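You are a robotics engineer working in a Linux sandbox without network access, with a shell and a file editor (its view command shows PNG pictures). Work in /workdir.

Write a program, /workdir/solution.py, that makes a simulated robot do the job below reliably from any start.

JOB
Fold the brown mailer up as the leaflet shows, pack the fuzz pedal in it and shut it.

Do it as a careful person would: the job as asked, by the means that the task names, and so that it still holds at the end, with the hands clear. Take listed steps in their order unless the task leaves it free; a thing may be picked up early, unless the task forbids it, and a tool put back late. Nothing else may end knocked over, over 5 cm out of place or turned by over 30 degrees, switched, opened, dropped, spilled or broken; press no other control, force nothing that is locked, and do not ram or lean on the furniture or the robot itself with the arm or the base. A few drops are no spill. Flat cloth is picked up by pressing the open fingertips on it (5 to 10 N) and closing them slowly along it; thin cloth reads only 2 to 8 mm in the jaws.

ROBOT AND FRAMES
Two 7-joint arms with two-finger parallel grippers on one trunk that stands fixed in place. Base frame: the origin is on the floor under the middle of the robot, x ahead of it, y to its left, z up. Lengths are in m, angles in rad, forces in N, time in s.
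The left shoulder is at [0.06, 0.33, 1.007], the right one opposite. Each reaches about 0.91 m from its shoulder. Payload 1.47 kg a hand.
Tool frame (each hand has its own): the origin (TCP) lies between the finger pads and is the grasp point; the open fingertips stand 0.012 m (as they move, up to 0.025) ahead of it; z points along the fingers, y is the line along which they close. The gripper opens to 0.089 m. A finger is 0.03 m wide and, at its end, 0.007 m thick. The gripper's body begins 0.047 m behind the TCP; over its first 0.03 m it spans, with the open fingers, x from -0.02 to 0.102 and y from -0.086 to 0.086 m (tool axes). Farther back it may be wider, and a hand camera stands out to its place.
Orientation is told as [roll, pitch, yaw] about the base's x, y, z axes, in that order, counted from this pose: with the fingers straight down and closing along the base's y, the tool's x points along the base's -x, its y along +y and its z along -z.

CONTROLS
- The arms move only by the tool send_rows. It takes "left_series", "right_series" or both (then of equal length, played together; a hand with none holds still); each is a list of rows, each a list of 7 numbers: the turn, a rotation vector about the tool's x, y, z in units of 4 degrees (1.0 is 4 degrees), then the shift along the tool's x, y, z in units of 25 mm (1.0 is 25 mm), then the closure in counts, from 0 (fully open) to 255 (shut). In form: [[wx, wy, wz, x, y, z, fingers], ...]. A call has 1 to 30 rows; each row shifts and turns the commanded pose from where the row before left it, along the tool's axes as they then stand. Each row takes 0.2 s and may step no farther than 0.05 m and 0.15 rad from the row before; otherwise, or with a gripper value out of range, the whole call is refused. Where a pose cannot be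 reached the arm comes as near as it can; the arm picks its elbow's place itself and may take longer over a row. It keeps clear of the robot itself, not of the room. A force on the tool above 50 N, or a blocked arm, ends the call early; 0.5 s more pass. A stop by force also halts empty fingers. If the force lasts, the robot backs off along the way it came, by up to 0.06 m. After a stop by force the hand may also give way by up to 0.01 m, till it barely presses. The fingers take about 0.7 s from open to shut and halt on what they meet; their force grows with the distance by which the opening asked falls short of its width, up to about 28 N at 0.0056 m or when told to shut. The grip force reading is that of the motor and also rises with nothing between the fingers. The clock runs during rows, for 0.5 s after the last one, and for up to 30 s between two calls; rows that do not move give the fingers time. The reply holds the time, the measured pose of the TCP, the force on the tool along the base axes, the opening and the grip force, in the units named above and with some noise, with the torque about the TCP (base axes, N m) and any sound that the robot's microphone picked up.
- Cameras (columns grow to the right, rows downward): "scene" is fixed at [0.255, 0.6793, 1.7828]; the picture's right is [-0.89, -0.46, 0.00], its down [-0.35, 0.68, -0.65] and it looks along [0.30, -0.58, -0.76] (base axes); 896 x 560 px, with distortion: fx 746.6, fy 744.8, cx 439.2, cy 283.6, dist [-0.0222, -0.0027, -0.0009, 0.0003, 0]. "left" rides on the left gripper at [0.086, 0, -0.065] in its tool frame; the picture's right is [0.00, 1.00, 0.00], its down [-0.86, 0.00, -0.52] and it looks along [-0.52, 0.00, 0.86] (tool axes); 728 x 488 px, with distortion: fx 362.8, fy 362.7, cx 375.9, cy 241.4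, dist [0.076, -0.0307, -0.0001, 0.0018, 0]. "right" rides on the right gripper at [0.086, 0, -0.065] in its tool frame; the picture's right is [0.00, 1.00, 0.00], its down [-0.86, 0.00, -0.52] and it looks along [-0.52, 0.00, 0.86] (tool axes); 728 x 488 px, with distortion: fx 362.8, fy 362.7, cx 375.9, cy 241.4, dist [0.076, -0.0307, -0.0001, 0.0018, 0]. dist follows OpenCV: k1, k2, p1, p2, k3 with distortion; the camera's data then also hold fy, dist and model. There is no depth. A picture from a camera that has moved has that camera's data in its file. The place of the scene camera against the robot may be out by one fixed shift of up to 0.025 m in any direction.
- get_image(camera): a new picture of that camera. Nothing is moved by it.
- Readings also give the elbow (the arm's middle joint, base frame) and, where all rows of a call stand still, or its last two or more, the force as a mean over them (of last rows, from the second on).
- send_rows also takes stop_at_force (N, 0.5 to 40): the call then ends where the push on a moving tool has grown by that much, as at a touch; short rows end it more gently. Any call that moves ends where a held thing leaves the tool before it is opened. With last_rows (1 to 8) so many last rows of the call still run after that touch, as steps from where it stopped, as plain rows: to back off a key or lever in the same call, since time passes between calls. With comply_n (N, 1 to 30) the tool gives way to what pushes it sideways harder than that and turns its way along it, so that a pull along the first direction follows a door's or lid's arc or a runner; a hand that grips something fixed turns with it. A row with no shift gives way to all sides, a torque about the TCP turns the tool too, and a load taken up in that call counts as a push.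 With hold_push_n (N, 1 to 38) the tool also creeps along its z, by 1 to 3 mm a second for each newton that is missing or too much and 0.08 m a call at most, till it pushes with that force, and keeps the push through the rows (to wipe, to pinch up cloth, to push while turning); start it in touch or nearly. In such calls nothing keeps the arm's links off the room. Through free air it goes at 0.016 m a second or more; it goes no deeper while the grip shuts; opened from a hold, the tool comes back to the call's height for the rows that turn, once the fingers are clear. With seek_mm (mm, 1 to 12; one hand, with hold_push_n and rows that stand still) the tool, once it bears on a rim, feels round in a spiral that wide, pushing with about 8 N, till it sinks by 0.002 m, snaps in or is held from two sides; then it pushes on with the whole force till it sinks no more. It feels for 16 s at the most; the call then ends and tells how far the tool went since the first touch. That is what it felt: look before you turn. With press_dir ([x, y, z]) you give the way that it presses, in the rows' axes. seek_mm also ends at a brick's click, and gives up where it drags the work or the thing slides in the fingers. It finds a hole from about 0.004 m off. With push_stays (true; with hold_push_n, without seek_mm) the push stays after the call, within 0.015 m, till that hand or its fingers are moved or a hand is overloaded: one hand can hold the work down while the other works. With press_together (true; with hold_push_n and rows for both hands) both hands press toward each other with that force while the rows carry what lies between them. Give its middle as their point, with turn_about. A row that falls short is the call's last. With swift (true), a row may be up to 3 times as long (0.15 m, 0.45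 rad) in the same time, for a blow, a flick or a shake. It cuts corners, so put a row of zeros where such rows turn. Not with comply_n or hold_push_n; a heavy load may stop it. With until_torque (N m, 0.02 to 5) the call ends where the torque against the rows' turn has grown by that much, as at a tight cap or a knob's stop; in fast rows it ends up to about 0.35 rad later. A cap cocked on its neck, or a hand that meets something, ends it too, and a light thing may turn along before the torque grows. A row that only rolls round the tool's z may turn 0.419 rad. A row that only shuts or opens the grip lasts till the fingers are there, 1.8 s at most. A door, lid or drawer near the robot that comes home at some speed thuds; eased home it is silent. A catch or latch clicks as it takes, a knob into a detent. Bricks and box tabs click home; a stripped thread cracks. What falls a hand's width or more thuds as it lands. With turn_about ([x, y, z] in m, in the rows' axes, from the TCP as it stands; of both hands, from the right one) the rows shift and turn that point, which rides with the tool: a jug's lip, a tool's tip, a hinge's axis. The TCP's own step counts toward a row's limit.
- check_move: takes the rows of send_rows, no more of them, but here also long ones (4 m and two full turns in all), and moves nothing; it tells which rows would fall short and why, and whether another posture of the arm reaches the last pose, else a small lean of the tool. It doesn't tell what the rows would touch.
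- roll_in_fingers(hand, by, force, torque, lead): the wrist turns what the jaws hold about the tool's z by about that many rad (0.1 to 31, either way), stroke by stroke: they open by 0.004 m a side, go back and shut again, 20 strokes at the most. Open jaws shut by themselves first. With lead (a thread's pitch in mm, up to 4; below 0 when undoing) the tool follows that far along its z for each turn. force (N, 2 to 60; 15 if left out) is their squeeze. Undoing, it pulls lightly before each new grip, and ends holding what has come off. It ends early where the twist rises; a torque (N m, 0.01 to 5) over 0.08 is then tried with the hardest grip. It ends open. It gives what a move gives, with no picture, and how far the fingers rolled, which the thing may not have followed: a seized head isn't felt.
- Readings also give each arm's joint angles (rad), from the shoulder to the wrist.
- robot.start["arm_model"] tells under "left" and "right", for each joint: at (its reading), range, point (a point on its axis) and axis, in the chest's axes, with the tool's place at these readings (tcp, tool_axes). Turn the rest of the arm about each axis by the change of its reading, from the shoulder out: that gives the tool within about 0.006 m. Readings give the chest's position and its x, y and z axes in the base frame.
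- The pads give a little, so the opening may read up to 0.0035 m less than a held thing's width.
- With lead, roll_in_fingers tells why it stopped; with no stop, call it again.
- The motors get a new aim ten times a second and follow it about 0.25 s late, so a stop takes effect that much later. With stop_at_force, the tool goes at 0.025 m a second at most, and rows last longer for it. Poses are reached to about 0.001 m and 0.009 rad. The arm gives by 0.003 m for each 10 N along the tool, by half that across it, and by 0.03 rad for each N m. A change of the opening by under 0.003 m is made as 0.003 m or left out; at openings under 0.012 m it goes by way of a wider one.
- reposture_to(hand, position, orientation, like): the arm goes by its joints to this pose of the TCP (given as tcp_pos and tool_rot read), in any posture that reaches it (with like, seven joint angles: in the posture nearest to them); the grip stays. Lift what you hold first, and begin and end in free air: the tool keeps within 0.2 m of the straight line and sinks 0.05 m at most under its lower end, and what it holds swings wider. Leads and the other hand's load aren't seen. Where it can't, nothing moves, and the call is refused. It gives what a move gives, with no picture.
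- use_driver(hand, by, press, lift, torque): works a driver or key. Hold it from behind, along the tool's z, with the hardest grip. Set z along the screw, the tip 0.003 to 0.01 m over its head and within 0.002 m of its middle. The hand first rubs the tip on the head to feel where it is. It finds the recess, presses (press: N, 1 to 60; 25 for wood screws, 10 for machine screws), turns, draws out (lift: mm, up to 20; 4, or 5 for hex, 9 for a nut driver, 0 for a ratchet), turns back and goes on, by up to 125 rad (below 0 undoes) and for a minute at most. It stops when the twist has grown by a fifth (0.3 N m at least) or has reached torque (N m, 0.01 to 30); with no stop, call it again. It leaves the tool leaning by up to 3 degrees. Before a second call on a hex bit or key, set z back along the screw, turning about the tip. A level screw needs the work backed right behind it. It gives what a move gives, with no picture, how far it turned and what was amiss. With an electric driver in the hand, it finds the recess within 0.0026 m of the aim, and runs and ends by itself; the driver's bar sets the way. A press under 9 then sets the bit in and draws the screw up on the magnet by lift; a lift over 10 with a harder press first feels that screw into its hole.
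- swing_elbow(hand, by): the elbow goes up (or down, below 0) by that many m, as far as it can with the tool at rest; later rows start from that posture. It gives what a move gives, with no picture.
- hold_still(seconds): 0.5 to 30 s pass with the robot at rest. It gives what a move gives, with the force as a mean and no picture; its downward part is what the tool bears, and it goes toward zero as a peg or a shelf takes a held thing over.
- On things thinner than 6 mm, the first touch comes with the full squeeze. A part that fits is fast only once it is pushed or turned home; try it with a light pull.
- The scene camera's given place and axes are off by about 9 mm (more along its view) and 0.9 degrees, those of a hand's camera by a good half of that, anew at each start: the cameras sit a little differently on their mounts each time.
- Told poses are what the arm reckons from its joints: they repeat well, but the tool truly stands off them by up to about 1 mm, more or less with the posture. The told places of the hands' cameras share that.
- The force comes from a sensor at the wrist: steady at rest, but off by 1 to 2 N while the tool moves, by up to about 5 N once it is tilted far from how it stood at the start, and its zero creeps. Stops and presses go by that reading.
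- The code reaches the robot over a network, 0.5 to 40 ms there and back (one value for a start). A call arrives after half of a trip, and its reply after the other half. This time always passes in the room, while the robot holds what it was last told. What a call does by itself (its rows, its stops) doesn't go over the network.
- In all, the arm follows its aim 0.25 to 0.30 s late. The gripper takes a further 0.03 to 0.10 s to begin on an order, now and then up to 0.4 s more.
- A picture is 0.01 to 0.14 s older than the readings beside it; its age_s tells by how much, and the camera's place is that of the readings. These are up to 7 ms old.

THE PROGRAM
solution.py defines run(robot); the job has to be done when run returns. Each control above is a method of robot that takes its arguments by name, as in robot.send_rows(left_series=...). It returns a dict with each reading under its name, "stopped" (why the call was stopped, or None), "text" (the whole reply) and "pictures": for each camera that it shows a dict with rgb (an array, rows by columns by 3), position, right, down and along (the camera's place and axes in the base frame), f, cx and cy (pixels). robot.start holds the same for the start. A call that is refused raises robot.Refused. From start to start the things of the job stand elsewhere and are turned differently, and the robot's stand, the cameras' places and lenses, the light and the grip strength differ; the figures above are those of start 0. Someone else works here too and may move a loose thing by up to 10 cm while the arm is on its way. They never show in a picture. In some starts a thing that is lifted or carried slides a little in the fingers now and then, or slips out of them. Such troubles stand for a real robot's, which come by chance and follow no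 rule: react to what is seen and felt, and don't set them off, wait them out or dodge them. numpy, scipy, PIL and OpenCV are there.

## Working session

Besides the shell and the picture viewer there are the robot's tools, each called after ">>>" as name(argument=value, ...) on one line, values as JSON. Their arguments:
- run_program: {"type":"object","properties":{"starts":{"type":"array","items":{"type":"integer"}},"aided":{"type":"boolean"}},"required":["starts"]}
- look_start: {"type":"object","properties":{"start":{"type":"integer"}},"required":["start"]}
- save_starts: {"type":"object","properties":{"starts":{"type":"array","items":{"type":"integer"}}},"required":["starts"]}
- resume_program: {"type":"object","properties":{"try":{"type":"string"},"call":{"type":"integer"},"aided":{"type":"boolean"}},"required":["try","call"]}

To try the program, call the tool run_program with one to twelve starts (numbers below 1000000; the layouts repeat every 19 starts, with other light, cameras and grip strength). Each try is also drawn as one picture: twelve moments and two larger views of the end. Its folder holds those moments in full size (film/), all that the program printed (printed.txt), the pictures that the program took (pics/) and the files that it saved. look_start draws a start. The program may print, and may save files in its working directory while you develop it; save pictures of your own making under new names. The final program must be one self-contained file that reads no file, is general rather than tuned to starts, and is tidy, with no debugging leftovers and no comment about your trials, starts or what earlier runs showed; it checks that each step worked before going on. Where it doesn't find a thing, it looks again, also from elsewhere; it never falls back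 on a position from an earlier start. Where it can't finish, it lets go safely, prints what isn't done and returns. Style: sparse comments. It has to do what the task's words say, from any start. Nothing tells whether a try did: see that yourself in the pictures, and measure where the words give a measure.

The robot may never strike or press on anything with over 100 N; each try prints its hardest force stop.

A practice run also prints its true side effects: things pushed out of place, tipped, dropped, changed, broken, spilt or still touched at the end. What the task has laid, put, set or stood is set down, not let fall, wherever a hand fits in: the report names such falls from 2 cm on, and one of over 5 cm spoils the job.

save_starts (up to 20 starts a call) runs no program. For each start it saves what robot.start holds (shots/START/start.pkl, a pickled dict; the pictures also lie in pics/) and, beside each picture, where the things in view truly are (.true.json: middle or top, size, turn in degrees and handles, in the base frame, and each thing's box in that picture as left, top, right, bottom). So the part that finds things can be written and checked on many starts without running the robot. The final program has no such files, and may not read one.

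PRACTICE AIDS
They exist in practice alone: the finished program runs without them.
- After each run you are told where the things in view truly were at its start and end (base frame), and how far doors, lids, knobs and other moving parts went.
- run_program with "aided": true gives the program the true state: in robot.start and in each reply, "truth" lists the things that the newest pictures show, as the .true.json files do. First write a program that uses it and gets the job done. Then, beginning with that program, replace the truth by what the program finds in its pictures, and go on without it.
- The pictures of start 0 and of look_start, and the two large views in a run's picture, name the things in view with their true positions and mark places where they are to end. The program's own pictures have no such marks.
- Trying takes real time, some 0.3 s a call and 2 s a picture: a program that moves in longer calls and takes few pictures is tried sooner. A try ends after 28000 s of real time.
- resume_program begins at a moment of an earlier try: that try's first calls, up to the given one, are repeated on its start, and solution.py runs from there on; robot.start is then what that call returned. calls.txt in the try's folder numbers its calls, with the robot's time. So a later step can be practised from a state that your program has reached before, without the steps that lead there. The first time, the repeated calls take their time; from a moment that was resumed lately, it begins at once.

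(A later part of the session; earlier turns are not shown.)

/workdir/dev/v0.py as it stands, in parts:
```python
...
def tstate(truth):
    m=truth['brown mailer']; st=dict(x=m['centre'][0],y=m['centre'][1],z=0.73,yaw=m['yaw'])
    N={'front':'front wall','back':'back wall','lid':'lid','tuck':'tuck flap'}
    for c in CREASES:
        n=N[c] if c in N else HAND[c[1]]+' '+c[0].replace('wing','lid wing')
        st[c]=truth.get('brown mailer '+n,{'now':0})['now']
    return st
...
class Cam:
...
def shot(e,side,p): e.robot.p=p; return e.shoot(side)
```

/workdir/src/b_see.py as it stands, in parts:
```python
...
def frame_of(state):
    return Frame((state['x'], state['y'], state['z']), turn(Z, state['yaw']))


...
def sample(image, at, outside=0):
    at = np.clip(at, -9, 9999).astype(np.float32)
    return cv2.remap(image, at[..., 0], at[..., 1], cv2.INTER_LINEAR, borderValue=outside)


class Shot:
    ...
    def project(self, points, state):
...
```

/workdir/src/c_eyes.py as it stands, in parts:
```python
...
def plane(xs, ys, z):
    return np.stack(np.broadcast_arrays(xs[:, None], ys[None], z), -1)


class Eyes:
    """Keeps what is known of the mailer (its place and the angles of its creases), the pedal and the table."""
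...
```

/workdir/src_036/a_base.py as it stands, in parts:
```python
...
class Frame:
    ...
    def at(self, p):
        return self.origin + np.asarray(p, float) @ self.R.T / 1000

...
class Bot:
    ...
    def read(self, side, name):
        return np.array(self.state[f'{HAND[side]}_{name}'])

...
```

```bash
cd /workdir; cat src/x_aid.py src/y_log.py src/z4.py src/z2.py; cat dev/v0.py dev/v1.py; cat dev/t2.py; wc -l dev/mj.py
```

```text
NAMES = {'front wall': 'front', 'back wall': 'back', 'lid': 'lid', 'tuck flap': 'tuck'}
for n, k in (('left', 'l'), ('right', 'r')):
    NAMES.update({n + ' ' + a: k + b for a, b in (('lid wing', 'W'), ('front ear', 'F'), ('back ear', 'B'), ('outer wall', 'O'), ('wall top', 'T'), ('inner wall', 'I'))})
KNOWN = {}
def note_truth(r):
    t = r.get('truth') or []
    for x in (t['things'] if isinstance(t, dict) else t): KNOWN[x['name']] = x
def true_state():
    m = KNOWN['brown mailer']
    return Frame((*m['centre'][:2], 0.73), turn(Z, m['yaw'])), {v: KNOWN.get('brown mailer ' + k, {'now': 0})['now'] for k, v in NAMES.items()}
class Eyes:
    EDGE, WY = 0.33, 0.02
    def __init__(s, bot): s.bot = bot
    def mailer(s, job, sides):
        pics = []
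        for side in sides:
            for pose in job.viewpoints(side):
                s.bot.move(side, *s.bot.round_way(side, pose), rest=1)
                r = s.bot.robot.get_image(camera=HAND[side]); pics.append((side, s.bot.pose(side), r['pictures'][HAND[side]]))
        r = s.bot.robot.get_image(camera='scene'); s.n = getattr(s, 'n', 0) + 1
        if r['pictures']['scene'] is not None and pics:
            pickle.dump(dict(pics=pics, scene=r['pictures']['scene'], truth=dict(KNOWN), hands={k: s.bot.pose(k) for k in HAND}), open(f'see{s.n:02d}.pkl', 'wb'))
        for side in sides: s.bot.move(side, job.parked(side, *s.bot.aim[side][1:]))
        return true_state()
    def work_place(s): return Frame((s.EDGE + 0.06, s.WY, 0.73), turn(Z, -90))
    def aside(s, side): return vec(0.42, -0.3 * side, 0.97), s.bot.aim[side][1], s.bot.aim[side][2]
    def pedal(s):
        m = KNOWN['fuzz pedal']; return Frame((*m['centre'][:2], 0.73), turn(Z, m['yaw']))


import sys, pickle, json
class Spy:
    """dev only: logs calls, truth changes and joints"""
    def __init__(s, robot):
        s.r = robot; s.start = dict(robot.start); s.n = 0; s.last = {}; s.Refused = robot.Refused; s.fn = None; s.q = []; s.line = []; s.fmax = {}; s.q7 = {}
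        if not s.start.get('arm_model'): s.start['arm_model'] = pickle.load(open('/workdir/shots/0/start.pkl', 'rb'))['arm_model']
        note_truth(s.start)
    def step(s):
        f = sys._getframe(2); names = []
        while f:
            if isinstance(f.f_locals.get('self'), Job): names.append(f.f_code.co_name)
            f = f.f_back
        names = [n for n in names if n not in ('make_tray', 'work', 'attempt', 'finish', 'finish_a', '<lambda>')]
        return names[-1] if names else '-'
    def flush(s):
        if s.fn: print(f'{s.n0}-{s.n} {s.fn}:', ' '.join(s.line), '| F', *[f'{h[0]}{v:.0f}' for h, v in s.fmax.items()], 'q7', *[f'{h[0]}{a:.1f}..{b:.1f}' for h, (a, b) in s.q7.items()])
        s.line = []; s.fmax = {}; s.q7 = {}; s.n0 = s.n + 1
    def __getattr__(s, name):
        def call(**k):
            fn = s.step()
            if fn != s.fn: s.flush(); s.fn = fn
            r = getattr(s.r, name)(**k)
            if name == 'check_move':
                if 'short' in r['text'] or not hasattr(s, 'seen_check'): s.line.append('{' + r['text'][:250] + '}')
                s.seen_check = 1
                return r
            s.n += 1; note_truth(r)
            ch = []
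            if 'brown mailer' in KNOWN:
                for key, v in true_state()[1].items():
                    if abs(v - s.last.get(key, 0)) > 6: ch.append(f'{key[0].upper() if len(key) > 2 else key}{v:.0f}'); s.last[key] = v
                m = KNOWN['brown mailer']; b = np.r_[np.array(m['centre']) * 1000, m['yaw']]
                if np.abs(b - s.last.get('b', 0)).max() > 1.6: ch.append('@%.0f,%.0f,%.0f/%.0f' % tuple(b)); s.last['b'] = b
            if 'fuzz pedal' in KNOWN:
                m = KNOWN['fuzz pedal']; b = np.r_[np.array(m['centre']) * 1000, m['yaw'], m['tilt']]
                if np.abs(b - s.last.get('p', 0)).max() > 3: ch.append('P%.0f,%.0f,%.0f/%.0f/%.0f' % tuple(b)); s.last['p'] = b
            for h in HAND.values():
                if h + '_series' in k and name == 'send_rows':
                    s.fmax[h] = max(s.fmax.get(h, 0), norm(r[h + '_contact_force'])); q = r[h + '_joint angles'][6]
                    a, b = s.q7.get(h, (q, q)); s.q7[h] = min(a, q), max(b, q)
                    s.q.append((s.n, h, list(r[h + '_tcp_pos']), list(r[h + '_tool_rot']), list(r[h + '_joint angles'])))
            keep = [l for l in r.get('text', '').split('\n') if l and not l.startswith(('left_', 'right_', 'chest', 'time_s', 'left joints allow', 'right joints allow'))]
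            if keep and name == 'send_rows': ch.append('<' + ' | '.join(keep)[:170] + '>')
            if ch: s.line.append(f'[{s.n}]' + ','.join(ch))
            return r
        return call
    def done(s):
        s.flush(); json.dump(s.q, open('q.json', 'w'))
def trial(robot, body):
    spy = Spy(robot); job = Job(spy)
    try: body(job)
    except Trouble as e: spy.flush(); spy.fn = None; print('TROUBLE', e)
    spy.done()
def body(j):
    b = j.bot; shots = []
    def snap(side, tag):
        r = b.robot.get_image(camera=HAND[side]); shots.append((tag, side, b.pose(side), r['pictures'][HAND[side]]))
    for side, y in ((LEFT, 0.24), (RIGHT, -0.08)):
        b.move(side, (vec(0.38, y, 1.15), DOWN, OPEN), rest=2)
    for side in HAND: snap(side, 'survey')
    j.box, j.fold = true_state(); c = j.box.at((0, 30, 0)); T = Frame((min(c[0], 0.52), c[1], 0.73), turn(Z, -90))
    b.move(RIGHT, (vec(0.42, -0.33, 1.0), DOWN, OPEN))
    for side in HAND:
        for d in (-Y, -side * X, Y, side * X):
            b.move(side, *b.round_way(side, T.tool(50 * d + 255 * Z, lean(0, 0, d), OPEN)), rest=2); snap(side, 'cal')
        if side == LEFT: b.move(LEFT, (vec(0.42, 0.38, 1.0), *b.aim[LEFT][1:]))
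    def tell(side, way):
        t = b.robot.r.check_move(**b.rows(side, way))['text']; return 'ok' if 'short' not in t else t[:150]
    if abs(j.box.yaw - 141) < 2:
        print(b.robot.r.check_move(**b.rows(RIGHT, [raised(b.aim[RIGHT], 10)])).keys(), b.robot.r.check_move(**b.rows(RIGHT, [raised(b.aim[RIGHT], 10)]))['text'])
        for x in (0.34, 0.365):
            for y in (0.0, 0.07):
                box = Frame((x, y, 0.73), turn(Z, -90))
                for l in (30, 22, 15):
                    R = lean(0, -l, X)
                    print(x, y, l, tell(RIGHT, [box.tool((200, 10, 195), lean(0, 0, X)), box.tool((20, -70, 130), lean(0, -10, X)), box.tool((0, -135, 30), R), box.tool((0, -130, -22), R)]))
    p = j.eyes.pedal()
    if abs(wrap(p.yaw + 60)) > 90: p = p.moved((0, 0, 0), turn(Z, 180))
    k = unit(np.cross(Z, vec(0.06, -0.33, 0.73) - p.origin))
    for l in (0, 8, 16, 24, 32):
        R = p.R.T @ turn(k, l) @ p.R @ lean(0, 0, X); g = p.tool((0, 0, 14), R, 76)
        way = b.round_way(RIGHT, backed(g, 110)); t = tell(RIGHT, way + [g]); print('pedal lean', l, t)
        if t == 'ok': b.move(RIGHT, *way, rest=2); snap(RIGHT, 'pedal'); break
    pickle.dump(dict(shots=shots, truth=dict(KNOWN)), open('survey.pkl', 'wb'))
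def run(robot): trial(robot, body)
def T(j, *keys):
    a = true_state()[1]; print('   ', ' '.join(f'{k}={a[k]:.1f}' for k in keys))
def body(j):
    j.see(); j.bot.aim[RIGHT] = (*j.bot.aim[RIGHT][:2], 0); j.bot.aim[LEFT] = (*j.bot.aim[LEFT][:2], 0)
    j.fold_tuck(LEFT); j.see(LEFT); T(j, 'back', 'front', 'lid', 'tuck', 'lW', 'rW')
    j.fold_wing(LEFT)
    j.unpinch(RIGHT, 12); j.see(LEFT); T(j, 'back', 'front', 'lid', 'tuck', 'lW', 'rW')
    j.pinch(LEFT, width=16, height=41)
    j.fold_wing(RIGHT)
    j.unpinch(LEFT, 12)
    j.see(RIGHT); T(j, 'back', 'front', 'lid', 'tuck', 'lW', 'rW')
    j.shut(); j.see(RIGHT); T(j, 'back', 'front', 'lid', 'tuck', 'lW', 'rW')
def run(robot): trial(robot, body)
import pickle,sys,time,glob,os
os.chdir('/workdir')
exec(''.join(open(f'/workdir/src/{n}.py').read() for n in ('a_base','b_see','c_eyes')))
def tstate(truth):
    m=truth['brown mailer']; st=dict(x=m['centre'][0],y=m['centre'][1],z=0.73,yaw=m['yaw'])
    N={'front':'front wall','back':'back wall','lid':'lid','tuck':'tuck flap'}
    for c in CREASES:
        n=N[c] if c in N else HAND[c[1]]+' '+c[0].replace('wing','lid wing')
        st[c]=truth.get('brown mailer '+n,{'now':0})['now']
    return st
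def draw(shot,shape,state,tone=BROWN,z=1,im=None):
    if im is None: im=cv2.resize(shot.picture['rgb'][...,::-1],None,fx=z,fy=z,interpolation=cv2.INTER_CUBIC)
    (rim,a,b),out,off=shot.edges(shape,state,tone,3); P=np.concatenate(shape,1); m=shot.project((P[rim,a]+P[rim,b])/2,state)
    for p,o in zip(m,off): cv2.circle(im,tuple(np.int32(((p+0.5)*z-0.5)*8)),8,(0,0,255) if not np.isfinite(o) else (0,255,0) if abs(o)<1.2 else (0,255,255),-1,shift=3)
    return im
class Cam:
    def get_image(s,camera): return {'pictures':{camera:s.p}}
def shot(e,side,p): e.robot.p=p; return e.shoot(side)
exec(open('/workdir/dev/v0.py').read()); ims=[]
for k in (2,5,8,15,17):
    d=pickle.load(open(f'runs/037_start{k}/survey.pkl','rb')); e=Eyes(Cam()); shots=[shot(e,s,p) for t,s,_,p in d['shots']]; st=tstate(d['truth']); P=d['truth']['fuzz pedal']
    err=lambda:(np.round([(e.state[a]-st[a])*1000 for a in 'xyz'],1),round(wrap(e.state['yaw']-st['yaw']),2))
    perr=lambda:(e.agree,np.round((e.pedal.origin-P['centre'])[:2]*1000,1),round(wrap(2*(e.pedal.yaw-P['yaw']))/2,1))
    t=time.time(); ok=e.find_mailer(shots[:2],radius=0.3); print(k,ok,round(e.quality),err(),e.find_mat(shots[:2]),np.round(e.mat,3).tolist(),e.find_pedal(shots[:2]),perr(),'%.1fs'%(time.time()-t))
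    e.state['z']=0.73; e.calibrate(shots[2:10]); print('   ',e.calibrated,err(),e.edge,[round(s.conflict(mailer_shape(e.state),e.state),3) for s in shots[2:10]],e.find_pedal(shots[10:]),perr())
    ps={**e.state,'x':e.pedal.origin[0],'y':e.pedal.origin[1],'yaw':e.pedal.yaw}; c=np.int32(shots[10].project(e.pedal.origin,ps))
    ims.append(draw(shots[10],pedal_shape(ps),ps,ORANGE,2)[2*c[1]-230:2*c[1]+170,2*c[0]-130:2*c[0]+130])
cv2.imwrite('dbg/a.png',np.hstack(ims))
import sys,time,os
os.chdir('/tmp')
M={}; exec(open('/workdir/dev/mj.py').read(),M)
G={}; exec(''.join(open(f'/workdir/src/{n}.py').read() for n in ('a_base','d_job','x_aid','y_log','z1')),G)
t=time.time(); r=M['Fake'](x=0.39,y=0.02); G['run'](r); print(time.time()-t); r.snap('end'); r.save()
159 dev/mj.py
```

```bash
cd /workdir; cat dev/mj.py; ls runs; ls shots/0 shots/0/pics; cat shots/0/pics/*scene*.true.json | head -80
```

```text
"""rough offline stand-in: python dev/mj.py prog.py"""
import numpy as np, mujoco, pickle, cv2, sys
from scipy.spatial.transform import Rotation as Rot
exec(open('/workdir/dev/core.py').read()); exec(open('/workdir/dev/kin.py').read())
EAR=[(0,-25),(41,-25),(41,10),(15,26),(0,26)]
WING=[(0,3),(14,5),(28,12),(39,24),(46.5,40),(46.5,63),(12,79),(0,79)]
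GRIPPED=('front wall','tuck flap','pedal')
rect=lambda a,b,c,d:[(a,c),(b,c),(b,d),(a,d)]
def panels():
    P={'front wall':('floor',(0,-44),(-1,0),[rect(-73.3,73.3,-99.5,-45.5)],147),'back wall':('floor',(0,44),(1,0),[rect(-73.3,73.3,45.5,99)],147),
       'lid':('back wall',(0,99),(1,0),[rect(-66,66,100,184)],132),'tuck flap':('lid',(0,184),(1,0),[[(-61,185),(61,185),(61,212),(55,225),(43,230),(-43,230),(-55,225),(-61,212)]],122)}
    for s,n in((1,'right'),(-1,'left')):
        m=lambda poly:[(s*u,v) for u,v in poly]; ax=(0,-s)
        P[n+' outer wall']=('floor',(75.5*s,0),ax,[m(rect(76,131,-45.7,45.7))],88)
        P[n+' wall top']=(n+' outer wall',(131*s,0),ax,[m(rect(131,137.2,-44,44))],88)
        P[n+' inner wall']=(n+' wall top',(137.2*s,0),ax,[m([(137.2,-41.5),(191,-38.5),(191,38.5),(137.2,41.5)]),m(rect(191,194.3,-9,9))],83)
        P[n+' front ear']=('front wall',(72.3*s,-70),ax,[m([(72.5+a,-72.5-b) for a,b in EAR])],50)
        P[n+' back ear']=('back wall',(72.3*s,70),ax,[m([(72.5+a,72.5+b) for a,b in EAR])],50)
        P[n+' lid wing']=('lid',(64.5*s,140),ax,[m([(64.5+a,99+b) for a,b in WING])],76)
    return P
FLOOR=[rect(-67.5,67.5,-44,44)]+[rect(*sorted((s*67.5,s*75.5)),*sorted((t*10.5,t*44))) for s in(1,-1) for t in(1,-1)]+[rect(*sorted((s*71.5,s*75.5)),-10.5,10.5) for s in(1,-1)]
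def build(x,y,yaw,edge,pedal):
    P=panels(); meshes=[]
    def mesh(name,pts): meshes.append(f'<mesh name="m{len(meshes)}" vertex="{" ".join("%.5f"%(c/1000) for p in pts for c in p)}"/>'); return f'<geom name="{name}#{len(meshes)}" type="mesh" mesh="m{len(meshes)-1}" '
    def geoms(n,polys,o): return ''.join(mesh(n,[(u-o[0],v-o[1],z) for u,v in p for z in(-1.5,1.5)])+'density="150"/>' for p in polys)
    def kids(n,o): return ''.join(f'<body name="{k}" pos="{(h[0]-o[0])/1000} {(h[1]-o[1])/1000} 0"><joint name="{k}" axis="{a[0]} {a[1]} 0" armature="2e-5" damping="0.002" frictionloss="{w*0.00008}"/>'+geoms(k,g,h)+kids(k,h)+'</body>' for k,(p,h,a,g,w) in P.items() if p==n)
    box=f'<body name="floor" pos="{x} {y} 0.7316" euler="0 0 {yaw}"><freejoint/>'+geoms('floor',FLOOR,(0,0))+kids('floor',(0,0))+'</body>'
    hands=eq=act=''
    for i,h in enumerate(HANDS):
        c=f'contype="{2<<i}" conaffinity="{1|(4>>i)}" mass="0.05"/>'
        cube=lambda n,x0,x1,y0,y1,d0,d1: mesh(h+' '+n,[(x,y,24.4-d) for x in(x0,x1) for y in(y0,y1) for d in(d0,d1)])+c
        prof=lambda n,s,pts: mesh(h+' '+n,[(x,s*y,24.4-d) for x in(-15,15) for y,d in pts])+c
        f=''.join(f'<body name="{h}{s}"><joint name="{h}{s}" type="slide" axis="0 {s} 0" damping="30" armature="0.3"/>'+prof('tip',s,[(0,0),(4.5,0),(6,2),(6,40),(0,40)])+prof('finger',s,[(1,9),(6,9),(12,12),(12,48),(1,48)])+prof('LINK',s,[(10,46),(14,46),(48,62),(48,75),(10,75)])+'</body>' for s in(1,-1))
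        hands+=f'<body name="{h}" pos="0.4 {0.3-0.6*i} 1.1"><freejoint name="{h}"/><inertial pos="0 0 0" mass="1" diaginertia="0.01 0.01 0.01"/>'+cube('BODY',-27,27,-55,55,72,130)+cube('WRIST',-38,38,-42,42,130,300)+cube('BOX',-60,-27,-18,18,110,155)+cube('CAM',72,108,-17,17,90,125)+cube('CAMARM',27,80,-8,8,125,160)+f+'</body>'
        eq+=f'<joint joint1="{h}1" joint2="{h}-1"/><exclude body1="{h}1" body2="{h}-1"/>'
        act+=f'<position name="{h}" joint="{h}1" kp="10000" forcerange="-56 56"/>'
    ex=''.join('<exclude'+e.split('/>')[0]+'/>' for e in eq.split('<exclude')[1:]); eq=''.join('<joint'+e.split('/>')[0]+' solref="0.004 1"/>' for e in eq.split('<joint')[1:])
    eq+=''.join(f'<weld name="{h} {k}" body1="{h}" body2="{k}" active="false" solref="0.004 1" solimp="0.995 0.999 0.001" torquescale="0.05"/>' for h in HANDS for k in GRIPPED)
    return mujoco.MjModel.from_xml_string(f'''<mujoco><option timestep="0.002" integrator="implicitfast" cone="elliptic" impratio="3"><flag multiccd="enable"/></option><default><geom friction="0.4" solref="0.005 1" solimp="0.97 0.995 0.001"/></default><asset>{"".join(meshes)}</asset><worldbody>
    <geom name="table#" type="box" size="0.4 0.6 0.02" pos="{edge+0.4} 0.2 0.71"/>{box}
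    <body name="pedal" pos="{pedal[0]} {pedal[1]} 0.7456" euler="0 0 {pedal[2]}"><freejoint/><geom name="pedal#" type="box" size="0.046 0.022 0.0155" mass="0.15" friction="0.7"/></body>{hands}</worldbody><contact>{ex}</contact><equality>{eq}</equality><actuator>{act}</actuator></mujoco>'''),P
def seg(a,b,c,d):
    t=np.linspace(0,1,8)[:,None]; return np.linalg.norm((a+t*(b-a))[:,None]-(c+t*(d-c))[None],axis=2).min()
class Fake:
    class Refused(Exception): pass
    def __init__(s,x=0.39,y=-0.03,yaw=-90,edge=0.33,pedal=(0.633,-0.2,-163),angles={},noise=0,seed=0,start=0):
        s.m,s.P=build(x,y,yaw,edge,pedal); s.d=mujoco.MjData(s.m); m,d=s.m,s.d
        st=pickle.load(open(f'/workdir/shots/{start}/start.pkl','rb')); s.st0={k:st[k] for k in('arm_model','chest position')}
        s.arm={h:Arm(st['arm_model'][h],np.array(st['chest position'])) for h in HANDS}; s.q={h:np.array(st[h+'_joint angles']) for h in HANDS}
        s.cmd={h:[np.array(st[h+'_tcp_pos']),rot_of(st[h+'_tool_rot']),0] for h in HANDS}
        s.j=np.array([m.joint(k).id for k in s.P]); s.a=m.jnt_qposadr[s.j]; s.My=np.array([p[4] for p in s.P.values()])*0.0012
        s.lock=set(); s.ix={k:i for i,k in enumerate(s.P)}; s.peak=np.zeros(len(s.j)); s.set=np.zeros(len(s.j)); s.rng=np.random.default_rng(seed); s.noise=noise
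        for i,k in enumerate(s.P):
            if k in angles: a=angles[k]; a=a if isinstance(a,tuple) else (a,a,2*abs(a)); d.qpos[s.a[i]]=rad(a[0]); s.set[i]=rad(a[1]); s.peak[i]=rad(a[2])
        for h in HANDS:
            a=m.jnt_qposadr[m.joint(h).id]; p,R,g=s.cmd[h]; d.qpos[a:a+3]=p; d.qpos[a+3:a+7]=np.roll(Rot.from_matrix(R).as_quat(),1)
            for t in(1,-1): d.qpos[m.jnt_qposadr[m.joint(f'{h}{t}').id]]=0.0444
            va=m.jnt_dofadr[m.joint(h).id]; m.dof_damping[va:va+3]=120; m.dof_damping[va+3:va+6]=1.5
        s.names=[m.geom(i).name.split('#')[0] for i in range(m.ngeom)]; s.F={}; s.hits={}; s.quiet=False; s.frames=[]
        mujoco.mj_forward(m,d); s.run({},0.5); s.start=s.reply()
    def width(s,h): return 2*s.d.qpos[s.m.jnt_qposadr[s.m.joint(h+'1').id]]
    def shift(s,h): w=max(s.width(h),0)*1000; return (24.4-(12.3+np.sqrt(55.0**2-(w/2-9)**2)-42.04))/1000
    def pose(s,h): b=s.d.body(h); R=b.xmat.reshape(3,3).copy(); return b.xpos+R[:,2]*s.shift(h),R
    def run(s,goal,T):
        m,d=s.m,s.d; n=int(T/0.004); c0={h:list(s.cmd[h]) for h in HANDS}; rv={h:rotvec(c0[h][1].T@goal[h][1]) for h in goal}
        ids={h:m.body(h).id for h in HANDS}
        for i in range(1,n+1):
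            for k,h in enumerate(HANDS):
                if h in goal: a=np.linalg.norm(rv[h]); s.cmd[h]=[c0[h][0]+(goal[h][0]-c0[h][0])*i/n,c0[h][1]@rodrigues(rv[h]/(a+1e-12),a*i/n),c0[h][2]+np.clip(goal[h][2]-c0[h][2],-i*1.5,i*1.5)]
                p,R,g=s.cmd[h]; b=ids[h]; R0=d.xmat[b].reshape(3,3); e=p-d.xpos[b]-R0[:,2]*s.shift(h); E=R@R0.T
                s.F[h]=-2200*e; d.xfrc_applied[b,:3]=2200*e+vec(0,0,9.81*m.body_subtreemass[b]); d.xfrc_applied[b,3:]=30*0.5*vec(E[2,1]-E[1,2],E[0,2]-E[2,0],E[1,0]-E[0,1])
                d.ctrl[k]=0.0444*(1-g/255) if g<254 else -0.003*(s.width(h)>0.0005)
            th=d.qpos[s.a]; s.peak=np.maximum(s.peak,abs(th)); e=np.maximum(rad(13),0.48*s.peak); s.set=np.clip(s.set,th-e,th+e)
            m.jnt_stiffness[s.j]=s.My*np.interp(s.peak,[1.2,2.4],[1,0.75])/e; m.qpos_spring[s.a]=s.set
            if i%10==0:
                for w in (0,1):
                    if th[w]>rad(87) and any(th[s.ix[n+' inner wall']]+th[s.ix[n+' wall top']]>rad(170) for n in HANDS): s.lock.add(w)
                for z in HANDS:
                    if th[s.ix[z+' inner wall']]+th[s.ix[z+' wall top']]>rad(172) and th[s.ix[z+' outer wall']]>rad(80): s.lock|={s.ix[z+k] for k in (' inner wall',' wall top',' outer wall')}
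            for w in s.lock: m.jnt_stiffness[s.j[w]]=2; m.qpos_spring[s.a[w]]=np.pi/2
            mujoco.mj_step(m,d,2)
            if i%10==0:
                f=np.zeros(6)
                for h in HANDS:
                    for k in GRIPPED:
                        e=m.equality(h+' '+k).id; kb=m.body(k).id
                        on={m.geom_bodyid[c.geom1]+m.geom_bodyid[c.geom2]-kb for c in d.contact[:d.ncon] if kb in(m.geom_bodyid[c.geom1],m.geom_bodyid[c.geom2])}
                        if s.cmd[h][2]<254: d.eq_active[e]=0
                        elif not d.eq_active[e] and {m.body(h+'1').id,m.body(h+'-1').id}<=on and abs(s.width(h)-(0.044 if k=='pedal' else 0.003))<0.0008:
                            A,B=d.body(h),d.body(k); RA=A.xmat.reshape(3,3); RB=B.xmat.reshape(3,3)
                            m.eq_data[e,:3]=RB.T@(A.xpos-B.xpos); m.eq_data[e,3:6]=0; m.eq_data[e,6:10]=np.roll(Rot.from_matrix(RA.T@RB).as_quat(),1); d.eq_active[e]=1
                for c in range(d.ncon):
                    a,b=s.names[d.contact[c].geom1],s.names[d.contact[c].geom2]
                    if not(a.islower() and b.islower()) or ('table' in a and ('tip' in b or 'finger' in b)):
                        mujoco.mj_contactForce(m,d,c,f); s.hits[a+'~'+b]=max(s.hits.get(a+'~'+b,0),f[0])
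    def kin(s,goal):
        for h in goal:
            q,e=s.arm[h].ik(*goal[h][:2],s.q[h],14,0.3); s.q[h]=q
            if e>0.002: s.hits[h+' REACH mm']=max(s.hits.get(h+' REACH mm',0),e*1000)
            if abs(q[6])>4.5: s.hits[h+' Q7']=max(s.hits.get(h+' Q7',0),abs(q[6]))
        L={}
        for h in HANDS:
            p,R,P,A=s.arm[h].fk(s.q[h]); L[h]=[(P[3],P[5]),(P[5],p-0.25*R[:,2]),(p-0.25*R[:,2],p-0.14*R[:,2])]; w=p-0.25*R[:,2]
            if h in goal and np.linalg.norm(w-P[1])<0.225: s.hits[h+' FOLDED cm']=max(s.hits.get(h+' FOLDED cm',0),22.5-100*np.linalg.norm(w-P[1]))
        g=min(seg(*a,*b) for a in L['left'] for b in L['right'])
        if g<0.13: s.hits['ARMS within 13, cm']=max(s.hits.get('ARMS within 13, cm',0),13-100*g)
    def truth(s):
        d=s.d; o=[]
        for n,k in(('brown mailer','floor'),('fuzz pedal','pedal')):
            R=d.body(k).xmat.reshape(3,3); o.append({'name':n,'centre':np.round(d.body(k).xpos,4).tolist(),'yaw':np.degrees(np.arctan2(R[1,0],R[0,0])),'tilt':round(np.degrees(np.arccos(min(1,R[2,2]))))})
        e=s.rng.uniform(-1,1,3)*s.noise/1000*vec(1,1,0); o[0]['centre']=(o[0]['centre']+e).round(4).tolist()
        for i,k in enumerate(s.P): o.append({'name':'brown mailer '+k,'now':np.degrees(d.qpos[s.a[i]]),'pivot':d.body(k).xpos+e})
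        return o
    def reply(s,stopped=None):
        r=dict(s.st0,time_s=round(s.d.time,1),stopped=stopped,truth=s.truth(),text='',pictures={})
        for h in HANDS:
            p,R=s.pose(h); r.update({h+'_tcp_pos':p,h+'_tool_rot':rpy_of(R),h+'_contact_force':s.F[h].round(1),h+'_grip_width':round(s.width(h),4),h+'_joint angles':s.q[h],h+'_torque':np.zeros(3)})
        if s.hits and not s.quiet: r['text']='!! '+', '.join(f'{k} {v:.1f}' for k,v in s.hits.items())
        s.hits={}
        return r
    def send_rows(s,left_series=None,right_series=None,stop_at_force=None,**k):
        S={h:r for h,r in zip(HANDS,(left_series,right_series)) if r}; F0=dict(s.F); stop=None
        for i in range(len(next(iter(S.values())))):
            goal={}
            for h,r in S.items():
                r=np.array(r[i]); p,R,g=s.cmd[h]; assert np.linalg.norm(r[3:6])<=2.001 and np.linalg.norm(r[:3])*rad(4)<=0.1501
                goal[h]=(p+R@r[3:6]*0.025,R@turn(r[:3],rad(4)),r[6])
            s.kin(goal)
            if stop_at_force:
                c0={h:list(s.cmd[h]) for h in S}; n=int(max(np.linalg.norm(goal[h][0]-c0[h][0]) for h in S)/0.0008)+1
                for j in range(1,n+1):
                    s.run({h:(c0[h][0]+(goal[h][0]-c0[h][0])*j/n,c0[h][1]@turn(rotvec(c0[h][1].T@goal[h][1]),j/n),goal[h][2]) for h in S},max(0.2/n,0.06))
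                    if max(np.linalg.norm(s.F[h]-F0[h]) for h in S)>stop_at_force+2: stop='stopped in row %d: as much as was asked'%(i+1); break
            else: s.run(goal,0.2)
            if max(np.linalg.norm(s.F[h]) for h in S)>60: stop='force'; s.hits['FORCE STOP']=60
            if stop: break
        s.run({h:tuple(s.cmd[h][:2])+(goal[h][2],) for h in S},0.5)
        if stop:
            for h in S: s.cmd[h][:2]=s.pose(h)
        return s.reply(stop)
    def check_move(s,**k): return {'text':''}
    def hold_still(s,seconds): s.run({},seconds); return s.reply()
    def get_image(s,camera): return {'truth':s.truth(),'pictures':{camera:None}}
    def snap(s,tag='',views=((-60,25),(0,0))):
        from scipy.spatial import ConvexHull
        m,d=s.m,s.d; c=d.body('floor').xpos+vec(0,0,0.07); out=[]
        for az,el in views:
            V=turn(Z,rad(az-90))@turn(X,rad(90-el)); im=np.full((300,330,3),255,np.uint8); faces=[]
            for g in range(1,m.ngeom):
                k=m.geom_dataid[g]; v=m.mesh_vert[m.mesh_vertadr[k]:][:m.mesh_vertnum[k]] if k>=0 else np.array([[a,b,e] for a in(-1,1) for b in(-1,1) for e in(-1,1)])*m.geom_size[g]
                w=(v@d.geom_xmat[g].reshape(3,3).T+d.geom_xpos[g]-c)@V; n=s.names[g]
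                hand=n.split()[-1] in('tip','finger') or not n.islower()
                faces.append((w[:,2].mean(),cv2.convexHull(np.int32(w[:,:2]*(900,-900)+(165,170))),((90,60,60) if 'left' in n else (60,60,110)) if hand else (0,120,255) if n=='pedal' else (110,160,200)))
            for z,p,col in sorted(faces,key=lambda f:f[0]):
                ov=im.copy(); cv2.fillPoly(ov,[p],col); im=cv2.addWeighted(ov,0.55,im,0.45,0); cv2.polylines(im,[p],True,(0,0,0),1)
            cv2.putText(im,tag,(3,12),0,0.45,(0,0,255),1); out.append(im)
        s.frames.append(np.hstack(out))
    def save(s,name='/workdir/dbg/mj.png',cols=2):
        f=s.frames+[s.frames[0]*0]*(-len(s.frames)%cols); cv2.imwrite(name,np.vstack([np.hstack(f[i:i+cols]) for i in range(0,len(f),cols)]))
002_start0
003_start0
004_start0
005_start0
006_start0
007_start0
008_start0
009_start0
010_start0
011_start0
012_start0
013_start0
014_start0
015_start0
016_start0
017_start0
018_start0
019_start0
020_start0
021_start0
022_start0
023_start0
024_start0
025_start0
026_start0
027_start0
028_start0
029_start0
030_start0
031_start0
032_start0
033_start0
034_start0
035_start0
036_start0
037_start12
037_start15
037_start17
037_start2
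037_start5
037_start8
shots/0:
pics
start.pkl

shots/0/pics:
000_left.json
000_left.png
000_left.true.json
000_right.json
000_right.png
000_right.true.json
000_scene.json
000_scene.png
000_scene.true.json
{"time_s": 0.0, "things": [{"name": "brown mailer", "centre": [0.492, -0.023, 0.732], "size": [0.151, 0.088, 0.003], "yaw": -104.0, "tilt": 0, "foot_top_z": [0.73, 0.733], "box": [455, 324, 552, 402]}, {"name": "fuzz pedal", "centre": [0.633, -0.2, 0.745], "size": [0.092, 0.044, 0.031], "yaw": -163.0, "tilt": 0, "foot_top_z": [0.73, 0.761], "box": [448, 242, 475, 269]}, {"name": "brown mailer inside", "top": [0.496, -0.024, 0.733], "size": [0.107, 0.061], "yaw": -104.0}, {"name": "brown mailer left front ear", "centre": [0.447, 0.083, 0.732], "handles": [[0.454, 0.094, 0.732]], "moves": "turns", "axis": [0.97, -0.25, 0.0], "pivot": [0.44, 0.065, 0.732], "now": -0.0, "shut_open": [90.0, 0.0], "box": [486, 401, 523, 430]}, {"name": "brown mailer left outer wall", "centre": [0.518, 0.077, 0.732], "moves": "turns", "axis": [0.97, -0.25, 0.0], "pivot": [0.511, 0.05, 0.732], "now": -0.0, "shut_open": [90.0, 0.0], "box": [433, 371, 497, 425]}, {"name": "brown mailer left wall top", "centre": [0.525, 0.107, 0.732], "moves": "turns", "axis": [0.97, -0.25, 0.0], "pivot": [0.525, 0.104, 0.732], "now": -0.0, "shut_open": [90.0, 0.0], "box": [433, 393, 473, 425]}, {"name": "brown mailer left inner wall", "centre": [0.533, 0.136, 0.732], "handles": [[0.538, 0.155, 0.732]], "moves": "turns", "axis": [0.97, -0.25, 0.0], "pivot": [0.526, 0.11, 0.732], "now": 0.0, "shut_open": [90.0, 0.0], "box": [412, 396, 471, 447]}, {"name": "brown mailer front wall", "centre": [0.423, -0.005, 0.732], "moves": "turns", "axis": [0.25, 0.97, 0.0], "pivot": [0.45, -0.012, 0.732], "now": -0.0, "shut_open":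 [90.0, 0.0], "box": [498, 345, 577, 420]}, {"name": "brown mailer left back ear", "centre": [0.583, 0.048, 0.732], "handles": [[0.582, 0.062, 0.732]], "moves": "turns", "axis": [0.97, -0.25, 0.0], "pivot": [0.58, 0.029, 0.732], "now": 0.0, "shut_open": [90.0, 0.0], "box": [424, 353, 455, 383]}, {"name": "black piano key", "centre": [0.447, 0.286, 0.744], "size": [0.012, 0.086, 0.028], "yaw": -88.0, "tilt": 0, "foot_top_z": [0.73, 0.758], "box": [418, 508, 475, 541]}, {"name": "brown mailer back wall", "centre": [0.562, -0.041, 0.732], "moves": "turns", "axis": [-0.25, -0.97, 0.0], "pivot": [0.535, -0.034, 0.732], "now": -0.1, "shut_open": [90.0, 0.0], "box": [432, 307, 499, 369]}, {"name": "brown mailer right inner wall", "centre": [0.452, -0.182, 0.732], "handles": [[0.447, -0.201, 0.732]], "moves": "turns", "axis": [-0.97, 0.25, 0.0], "pivot": [0.458, -0.156, 0.732], "now": 0.0, "shut_open": [90.0, 0.0], "box": [556, 312, 572, 322]}, {"name": "brown mailer right wall top", "centre": [0.459, -0.153, 0.732], "moves": "turns", "axis": [-0.97, 0.25, 0.0], "pivot": [0.46, -0.15, 0.732], "now": -0.0, "shut_open": [90.0, 0.0], "box": [534, 301, 571, 323]}, {"name": "brown mailer right front ear", "centre": [0.402, -0.094, 0.732], "handles": [[0.402, -0.108, 0.732]], "moves": "turns", "axis": [-0.97, 0.25, 0.0], "pivot": [0.404, -0.075, 0.732], "now": -0.0, "shut_open": [90.0, 0.0], "box": [552, 333, 582, 362]}, {"name": "brown mailer left lid wing", "centre": [0.65, 0.024, 0.732], "handles": [[0.662, 0.039, 0.732]], "moves": "turns", "axis": [0.97, -0.25, 0.0], "pivot": [0.644, 0.005, 0.732], "now": -0.0, "shut_open": [90.0, 0.0], "box": [391, 325, 434, 355]}, {"name": "brown mailer right outer wall", "centre": [0.467, -0.123, 0.732], "moves": "turns", "axis": [-0.97, 0.25,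 0.0], "pivot": [0.474, -0.097, 0.732], "now": -0.0, "shut_open": [90.0, 0.0], "box": [522, 302, 571, 344]}]}
```

```bash
cd /workdir; python - <<'E'
import json,glob,numpy as np
for k in range(19):
    T={}
    for f in glob.glob(f'shots/{k}/pics/*.true.json'):
        for t in json.load(open(f))['things']: T[t['name']]=t
    m=T.get('brown mailer'); p=T.get('fuzz pedal')
    o=[(n,t.get('centre')[:2]) for n,t in T.items() if not n.startswith(('brown mailer','fuzz pedal')) and 'centre' in t]
    print(k, m and (m['centre'],m['yaw']), p and (p['centre'],p['yaw']), o)
E
python - <<'E'
import cv2,numpy as np
ims=[cv2.resize(cv2.imread(f'/workdir/shots/{k}/pics/000_scene.png')[120:560,200:800],(400,293)) for k in range(19)]
for k,i in enumerate(ims): cv2.putText(i,str(k),(5,20),0,0.7,(0,0,255),2)
ims.append(ims[0]*0)
cv2.imwrite('/workdir/dbg/a.png',np.vstack([np.hstack(ims[i:i+5]) for i in range(0,20,5)]))
E
```

```text
0 ([0.492, -0.023, 0.732], -104.0) ([0.633, -0.2, 0.745], -163.0) [('black piano key', [0.447, 0.286])]
1 ([0.459, 0.183, 0.732], -73.0) ([0.682, 0.021, 0.745], 100.0) [('black piano key', [0.447, 0.436]), ('g piano key', [0.459, 0.488]), ('key rail', [0.615, 0.42]), ('e piano key', [0.459, 0.54])]
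2 ([0.529, 0.031, 0.732], 141.0) ([0.624, -0.17, 0.745], 11.0) [('black piano key', [0.397, 0.336]), ('key rail', [0.565, 0.32]), ('g piano key', [0.409, 0.388])]
3 ([0.465, 0.074, 0.731], -96.0) ([0.713, -0.08, 0.745], -161.0) [('black piano key', [0.447, 0.386]), ('g piano key', [0.459, 0.438]), ('key rail', [0.615, 0.37]), ('e piano key', [0.459, 0.49])]
4 ([0.563, 0.05, 0.732], -114.0) ([0.676, -0.148, 0.745], 35.0) [('black piano key', [0.497, 0.336]), ('g piano key', [0.509, 0.388]), ('e piano key', [0.509, 0.44])]
5 ([0.481, -0.064, 0.732], -78.0) ([0.608, -0.153, 0.748], 12.0) [('key rail', [0.615, 0.32])]
6 ([0.534, 0.036, 0.732], -63.0) ([0.727, -0.124, 0.745], 114.0) [('black piano key', [0.447, 0.336]), ('g piano key', [0.459, 0.388]), ('key rail', [0.615, 0.32]), ('e piano key', [0.459, 0.44])]
7 ([0.583, 0.098, 0.732], -55.0) ([0.644, -0.131, 0.745], 76.0) [('black piano key', [0.497, 0.336]), ('g piano key', [0.509, 0.388]), ('e piano key', [0.509, 0.44]), ('key rail', [0.665, 0.32]), ('b piano key', [0.509, 0.492])]
8 ([0.532, 0.079, 0.732], -10.0) ([0.771, 0.002, 0.745], -41.0) [('black piano key', [0.497, 0.486]), ('key rail', [0.665, 0.47]), ('g piano key', [0.509, 0.538])]
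9 ([0.574, 0.036, 0.732], -61.0) ([0.769, -0.068, 0.745], -4.0) [('black piano key', [0.497, 0.436])]
10 ([0.493, -0.113, 0.732], -102.0) ([0.707, -0.193, 0.748], -35.0) [('black piano key', [0.497, 0.286])]
11 ([0.478, 0.186, 0.732], 147.0) ([0.588, -0.091, 0.745], -22.0) [('black piano key', [0.447, 0.386])]
12 ([0.567, 0.166, 0.732], 149.0) ([0.773, -0.009, 0.745], -16.0) [('black piano key', [0.447, 0.486])]
13 ([0.488, -0.015, 0.732], -78.0) ([0.597, -0.142, 0.747], 108.0) [('key rail', [0.565, 0.32]), ('black piano key', [0.397, 0.336])]
14 ([0.483, 0.05, 0.732], -23.0) ([0.582, -0.154, 0.745], -1.0) [('key rail', [0.565, 0.32]), ('black piano key', [0.397, 0.336])]
15 ([0.522, -0.043, 0.732], 32.0) ([0.79, -0.04, 0.745], 100.0) [('black piano key', [0.497, 0.386]), ('key rail', [0.665, 0.37])]
16 ([0.513, 0.227, 0.732], -97.0) ([0.596, 0.067, 0.745], 15.0) [('black piano key', [0.447, 0.486])]
17 ([0.537, -0.11, 0.732], -98.0) ([0.686, -0.204, 0.748], -141.0) [('black piano key', [0.447, 0.286]), ('g piano key', [0.459, 0.338]), ('key rail', [0.615, 0.27])]
18 ([0.528, 0.082, 0.731], -70.0) ([0.656, -0.048, 0.745], 100.0) [('black piano key', [0.447, 0.436])]
```

View /workdir/dbg/a.png

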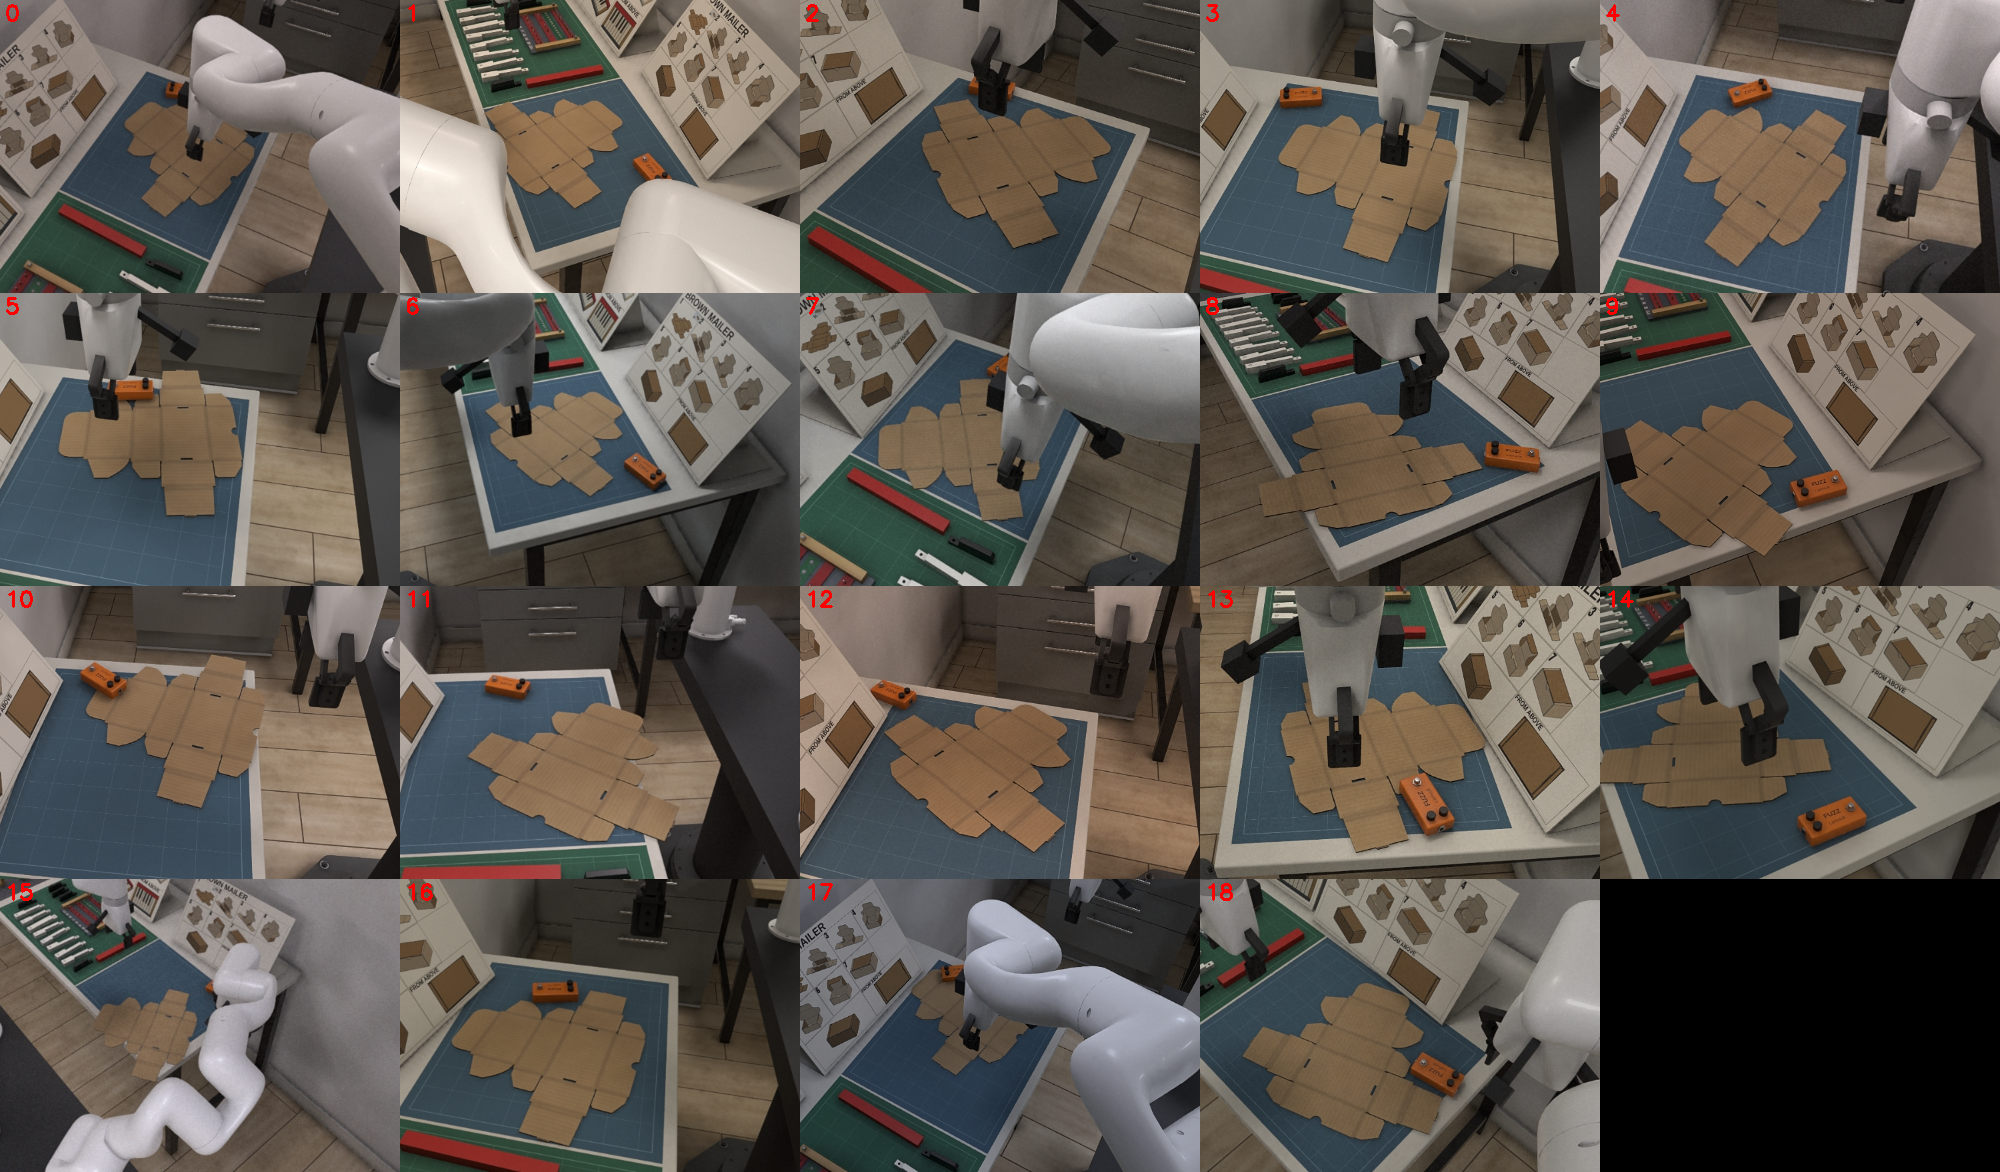

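```bash
cd /workdir; cat > dev/v4.py <<'E'
exec(open('/workdir/dev/v0.py').read()); ims=[]
for k in (2,5,8,15,17):
    d=pickle.load(open(f'runs/037_start{k}/survey.pkl','rb')); e=Eyes(Cam()); shots=[shot(e,s,p) for t,s,_,p in d['shots']]; st=tstate(d['truth']); P=d['truth']['fuzz pedal']
    e.state.update(st); e.mat=[[0.3,-0.3],[0.8,0.3]]; e.state,_=fit(shots[2:10],mailer_shape,BROWN,e.state,{**PLACE,**MOUNTS})
    print(k,P)
    ps={**e.state,'x':P['centre'][0],'y':P['centre'][1],'yaw':P['yaw']}; s=shots[10]
    F=frame_of(ps); row=[]
    for z in (28,):
        g=F.at(plane(np.arange(-65,65,0.25),np.arange(-45,45,0.25),z)); im=sample(s.picture['rgb'],s.project(g,ps))[...,::-1].copy()
        for u in (-46,-40,40,46): im[int((u+65)*4),::3]=(0,255,0)
        for v in (-22,22): im[::3,int((v+45)*4)]=(0,255,0)
        row.append(im)
    c=np.int32(s.project(F.origin,ps)); raw=cv2.resize(s.picture['rgb'][max(0,c[1]-110):c[1]+70,c[0]-62:c[0]+62,::-1],(360,520),interpolation=cv2.INTER_CUBIC); row.append(raw)
    ims.append(np.vstack(row))
cv2.imwrite('dbg/a.png',np.hstack(ims))
E
python dev/v4.py
```

```text
2 {'name': 'fuzz pedal', 'centre': [0.624, -0.17, 0.745], 'size': [0.092, 0.044, 0.031], 'yaw': 11.0, 'tilt': 0, 'foot_top_z': [0.73, 0.761]}
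5 {'name': 'fuzz pedal', 'centre': [0.608, -0.153, 0.748], 'size': [0.092, 0.044, 0.031], 'yaw': 12.0, 'tilt': 8, 'foot_top_z': [0.73, 0.767]}
8 {'name': 'fuzz pedal', 'centre': [0.771, 0.002, 0.745], 'size': [0.092, 0.044, 0.031], 'yaw': -41.0, 'tilt': 0, 'foot_top_z': [0.73, 0.761]}
15 {'name': 'fuzz pedal', 'centre': [0.79, -0.04, 0.745], 'size': [0.092, 0.044, 0.031], 'yaw': 100.0, 'tilt': 0, 'foot_top_z': [0.73, 0.761]}
17 {'name': 'fuzz pedal', 'centre': [0.686, -0.204, 0.748], 'size': [0.092, 0.044, 0.031], 'yaw': -141.0, 'tilt': 0, 'foot_top_z': [0.733, 0.764]}
```

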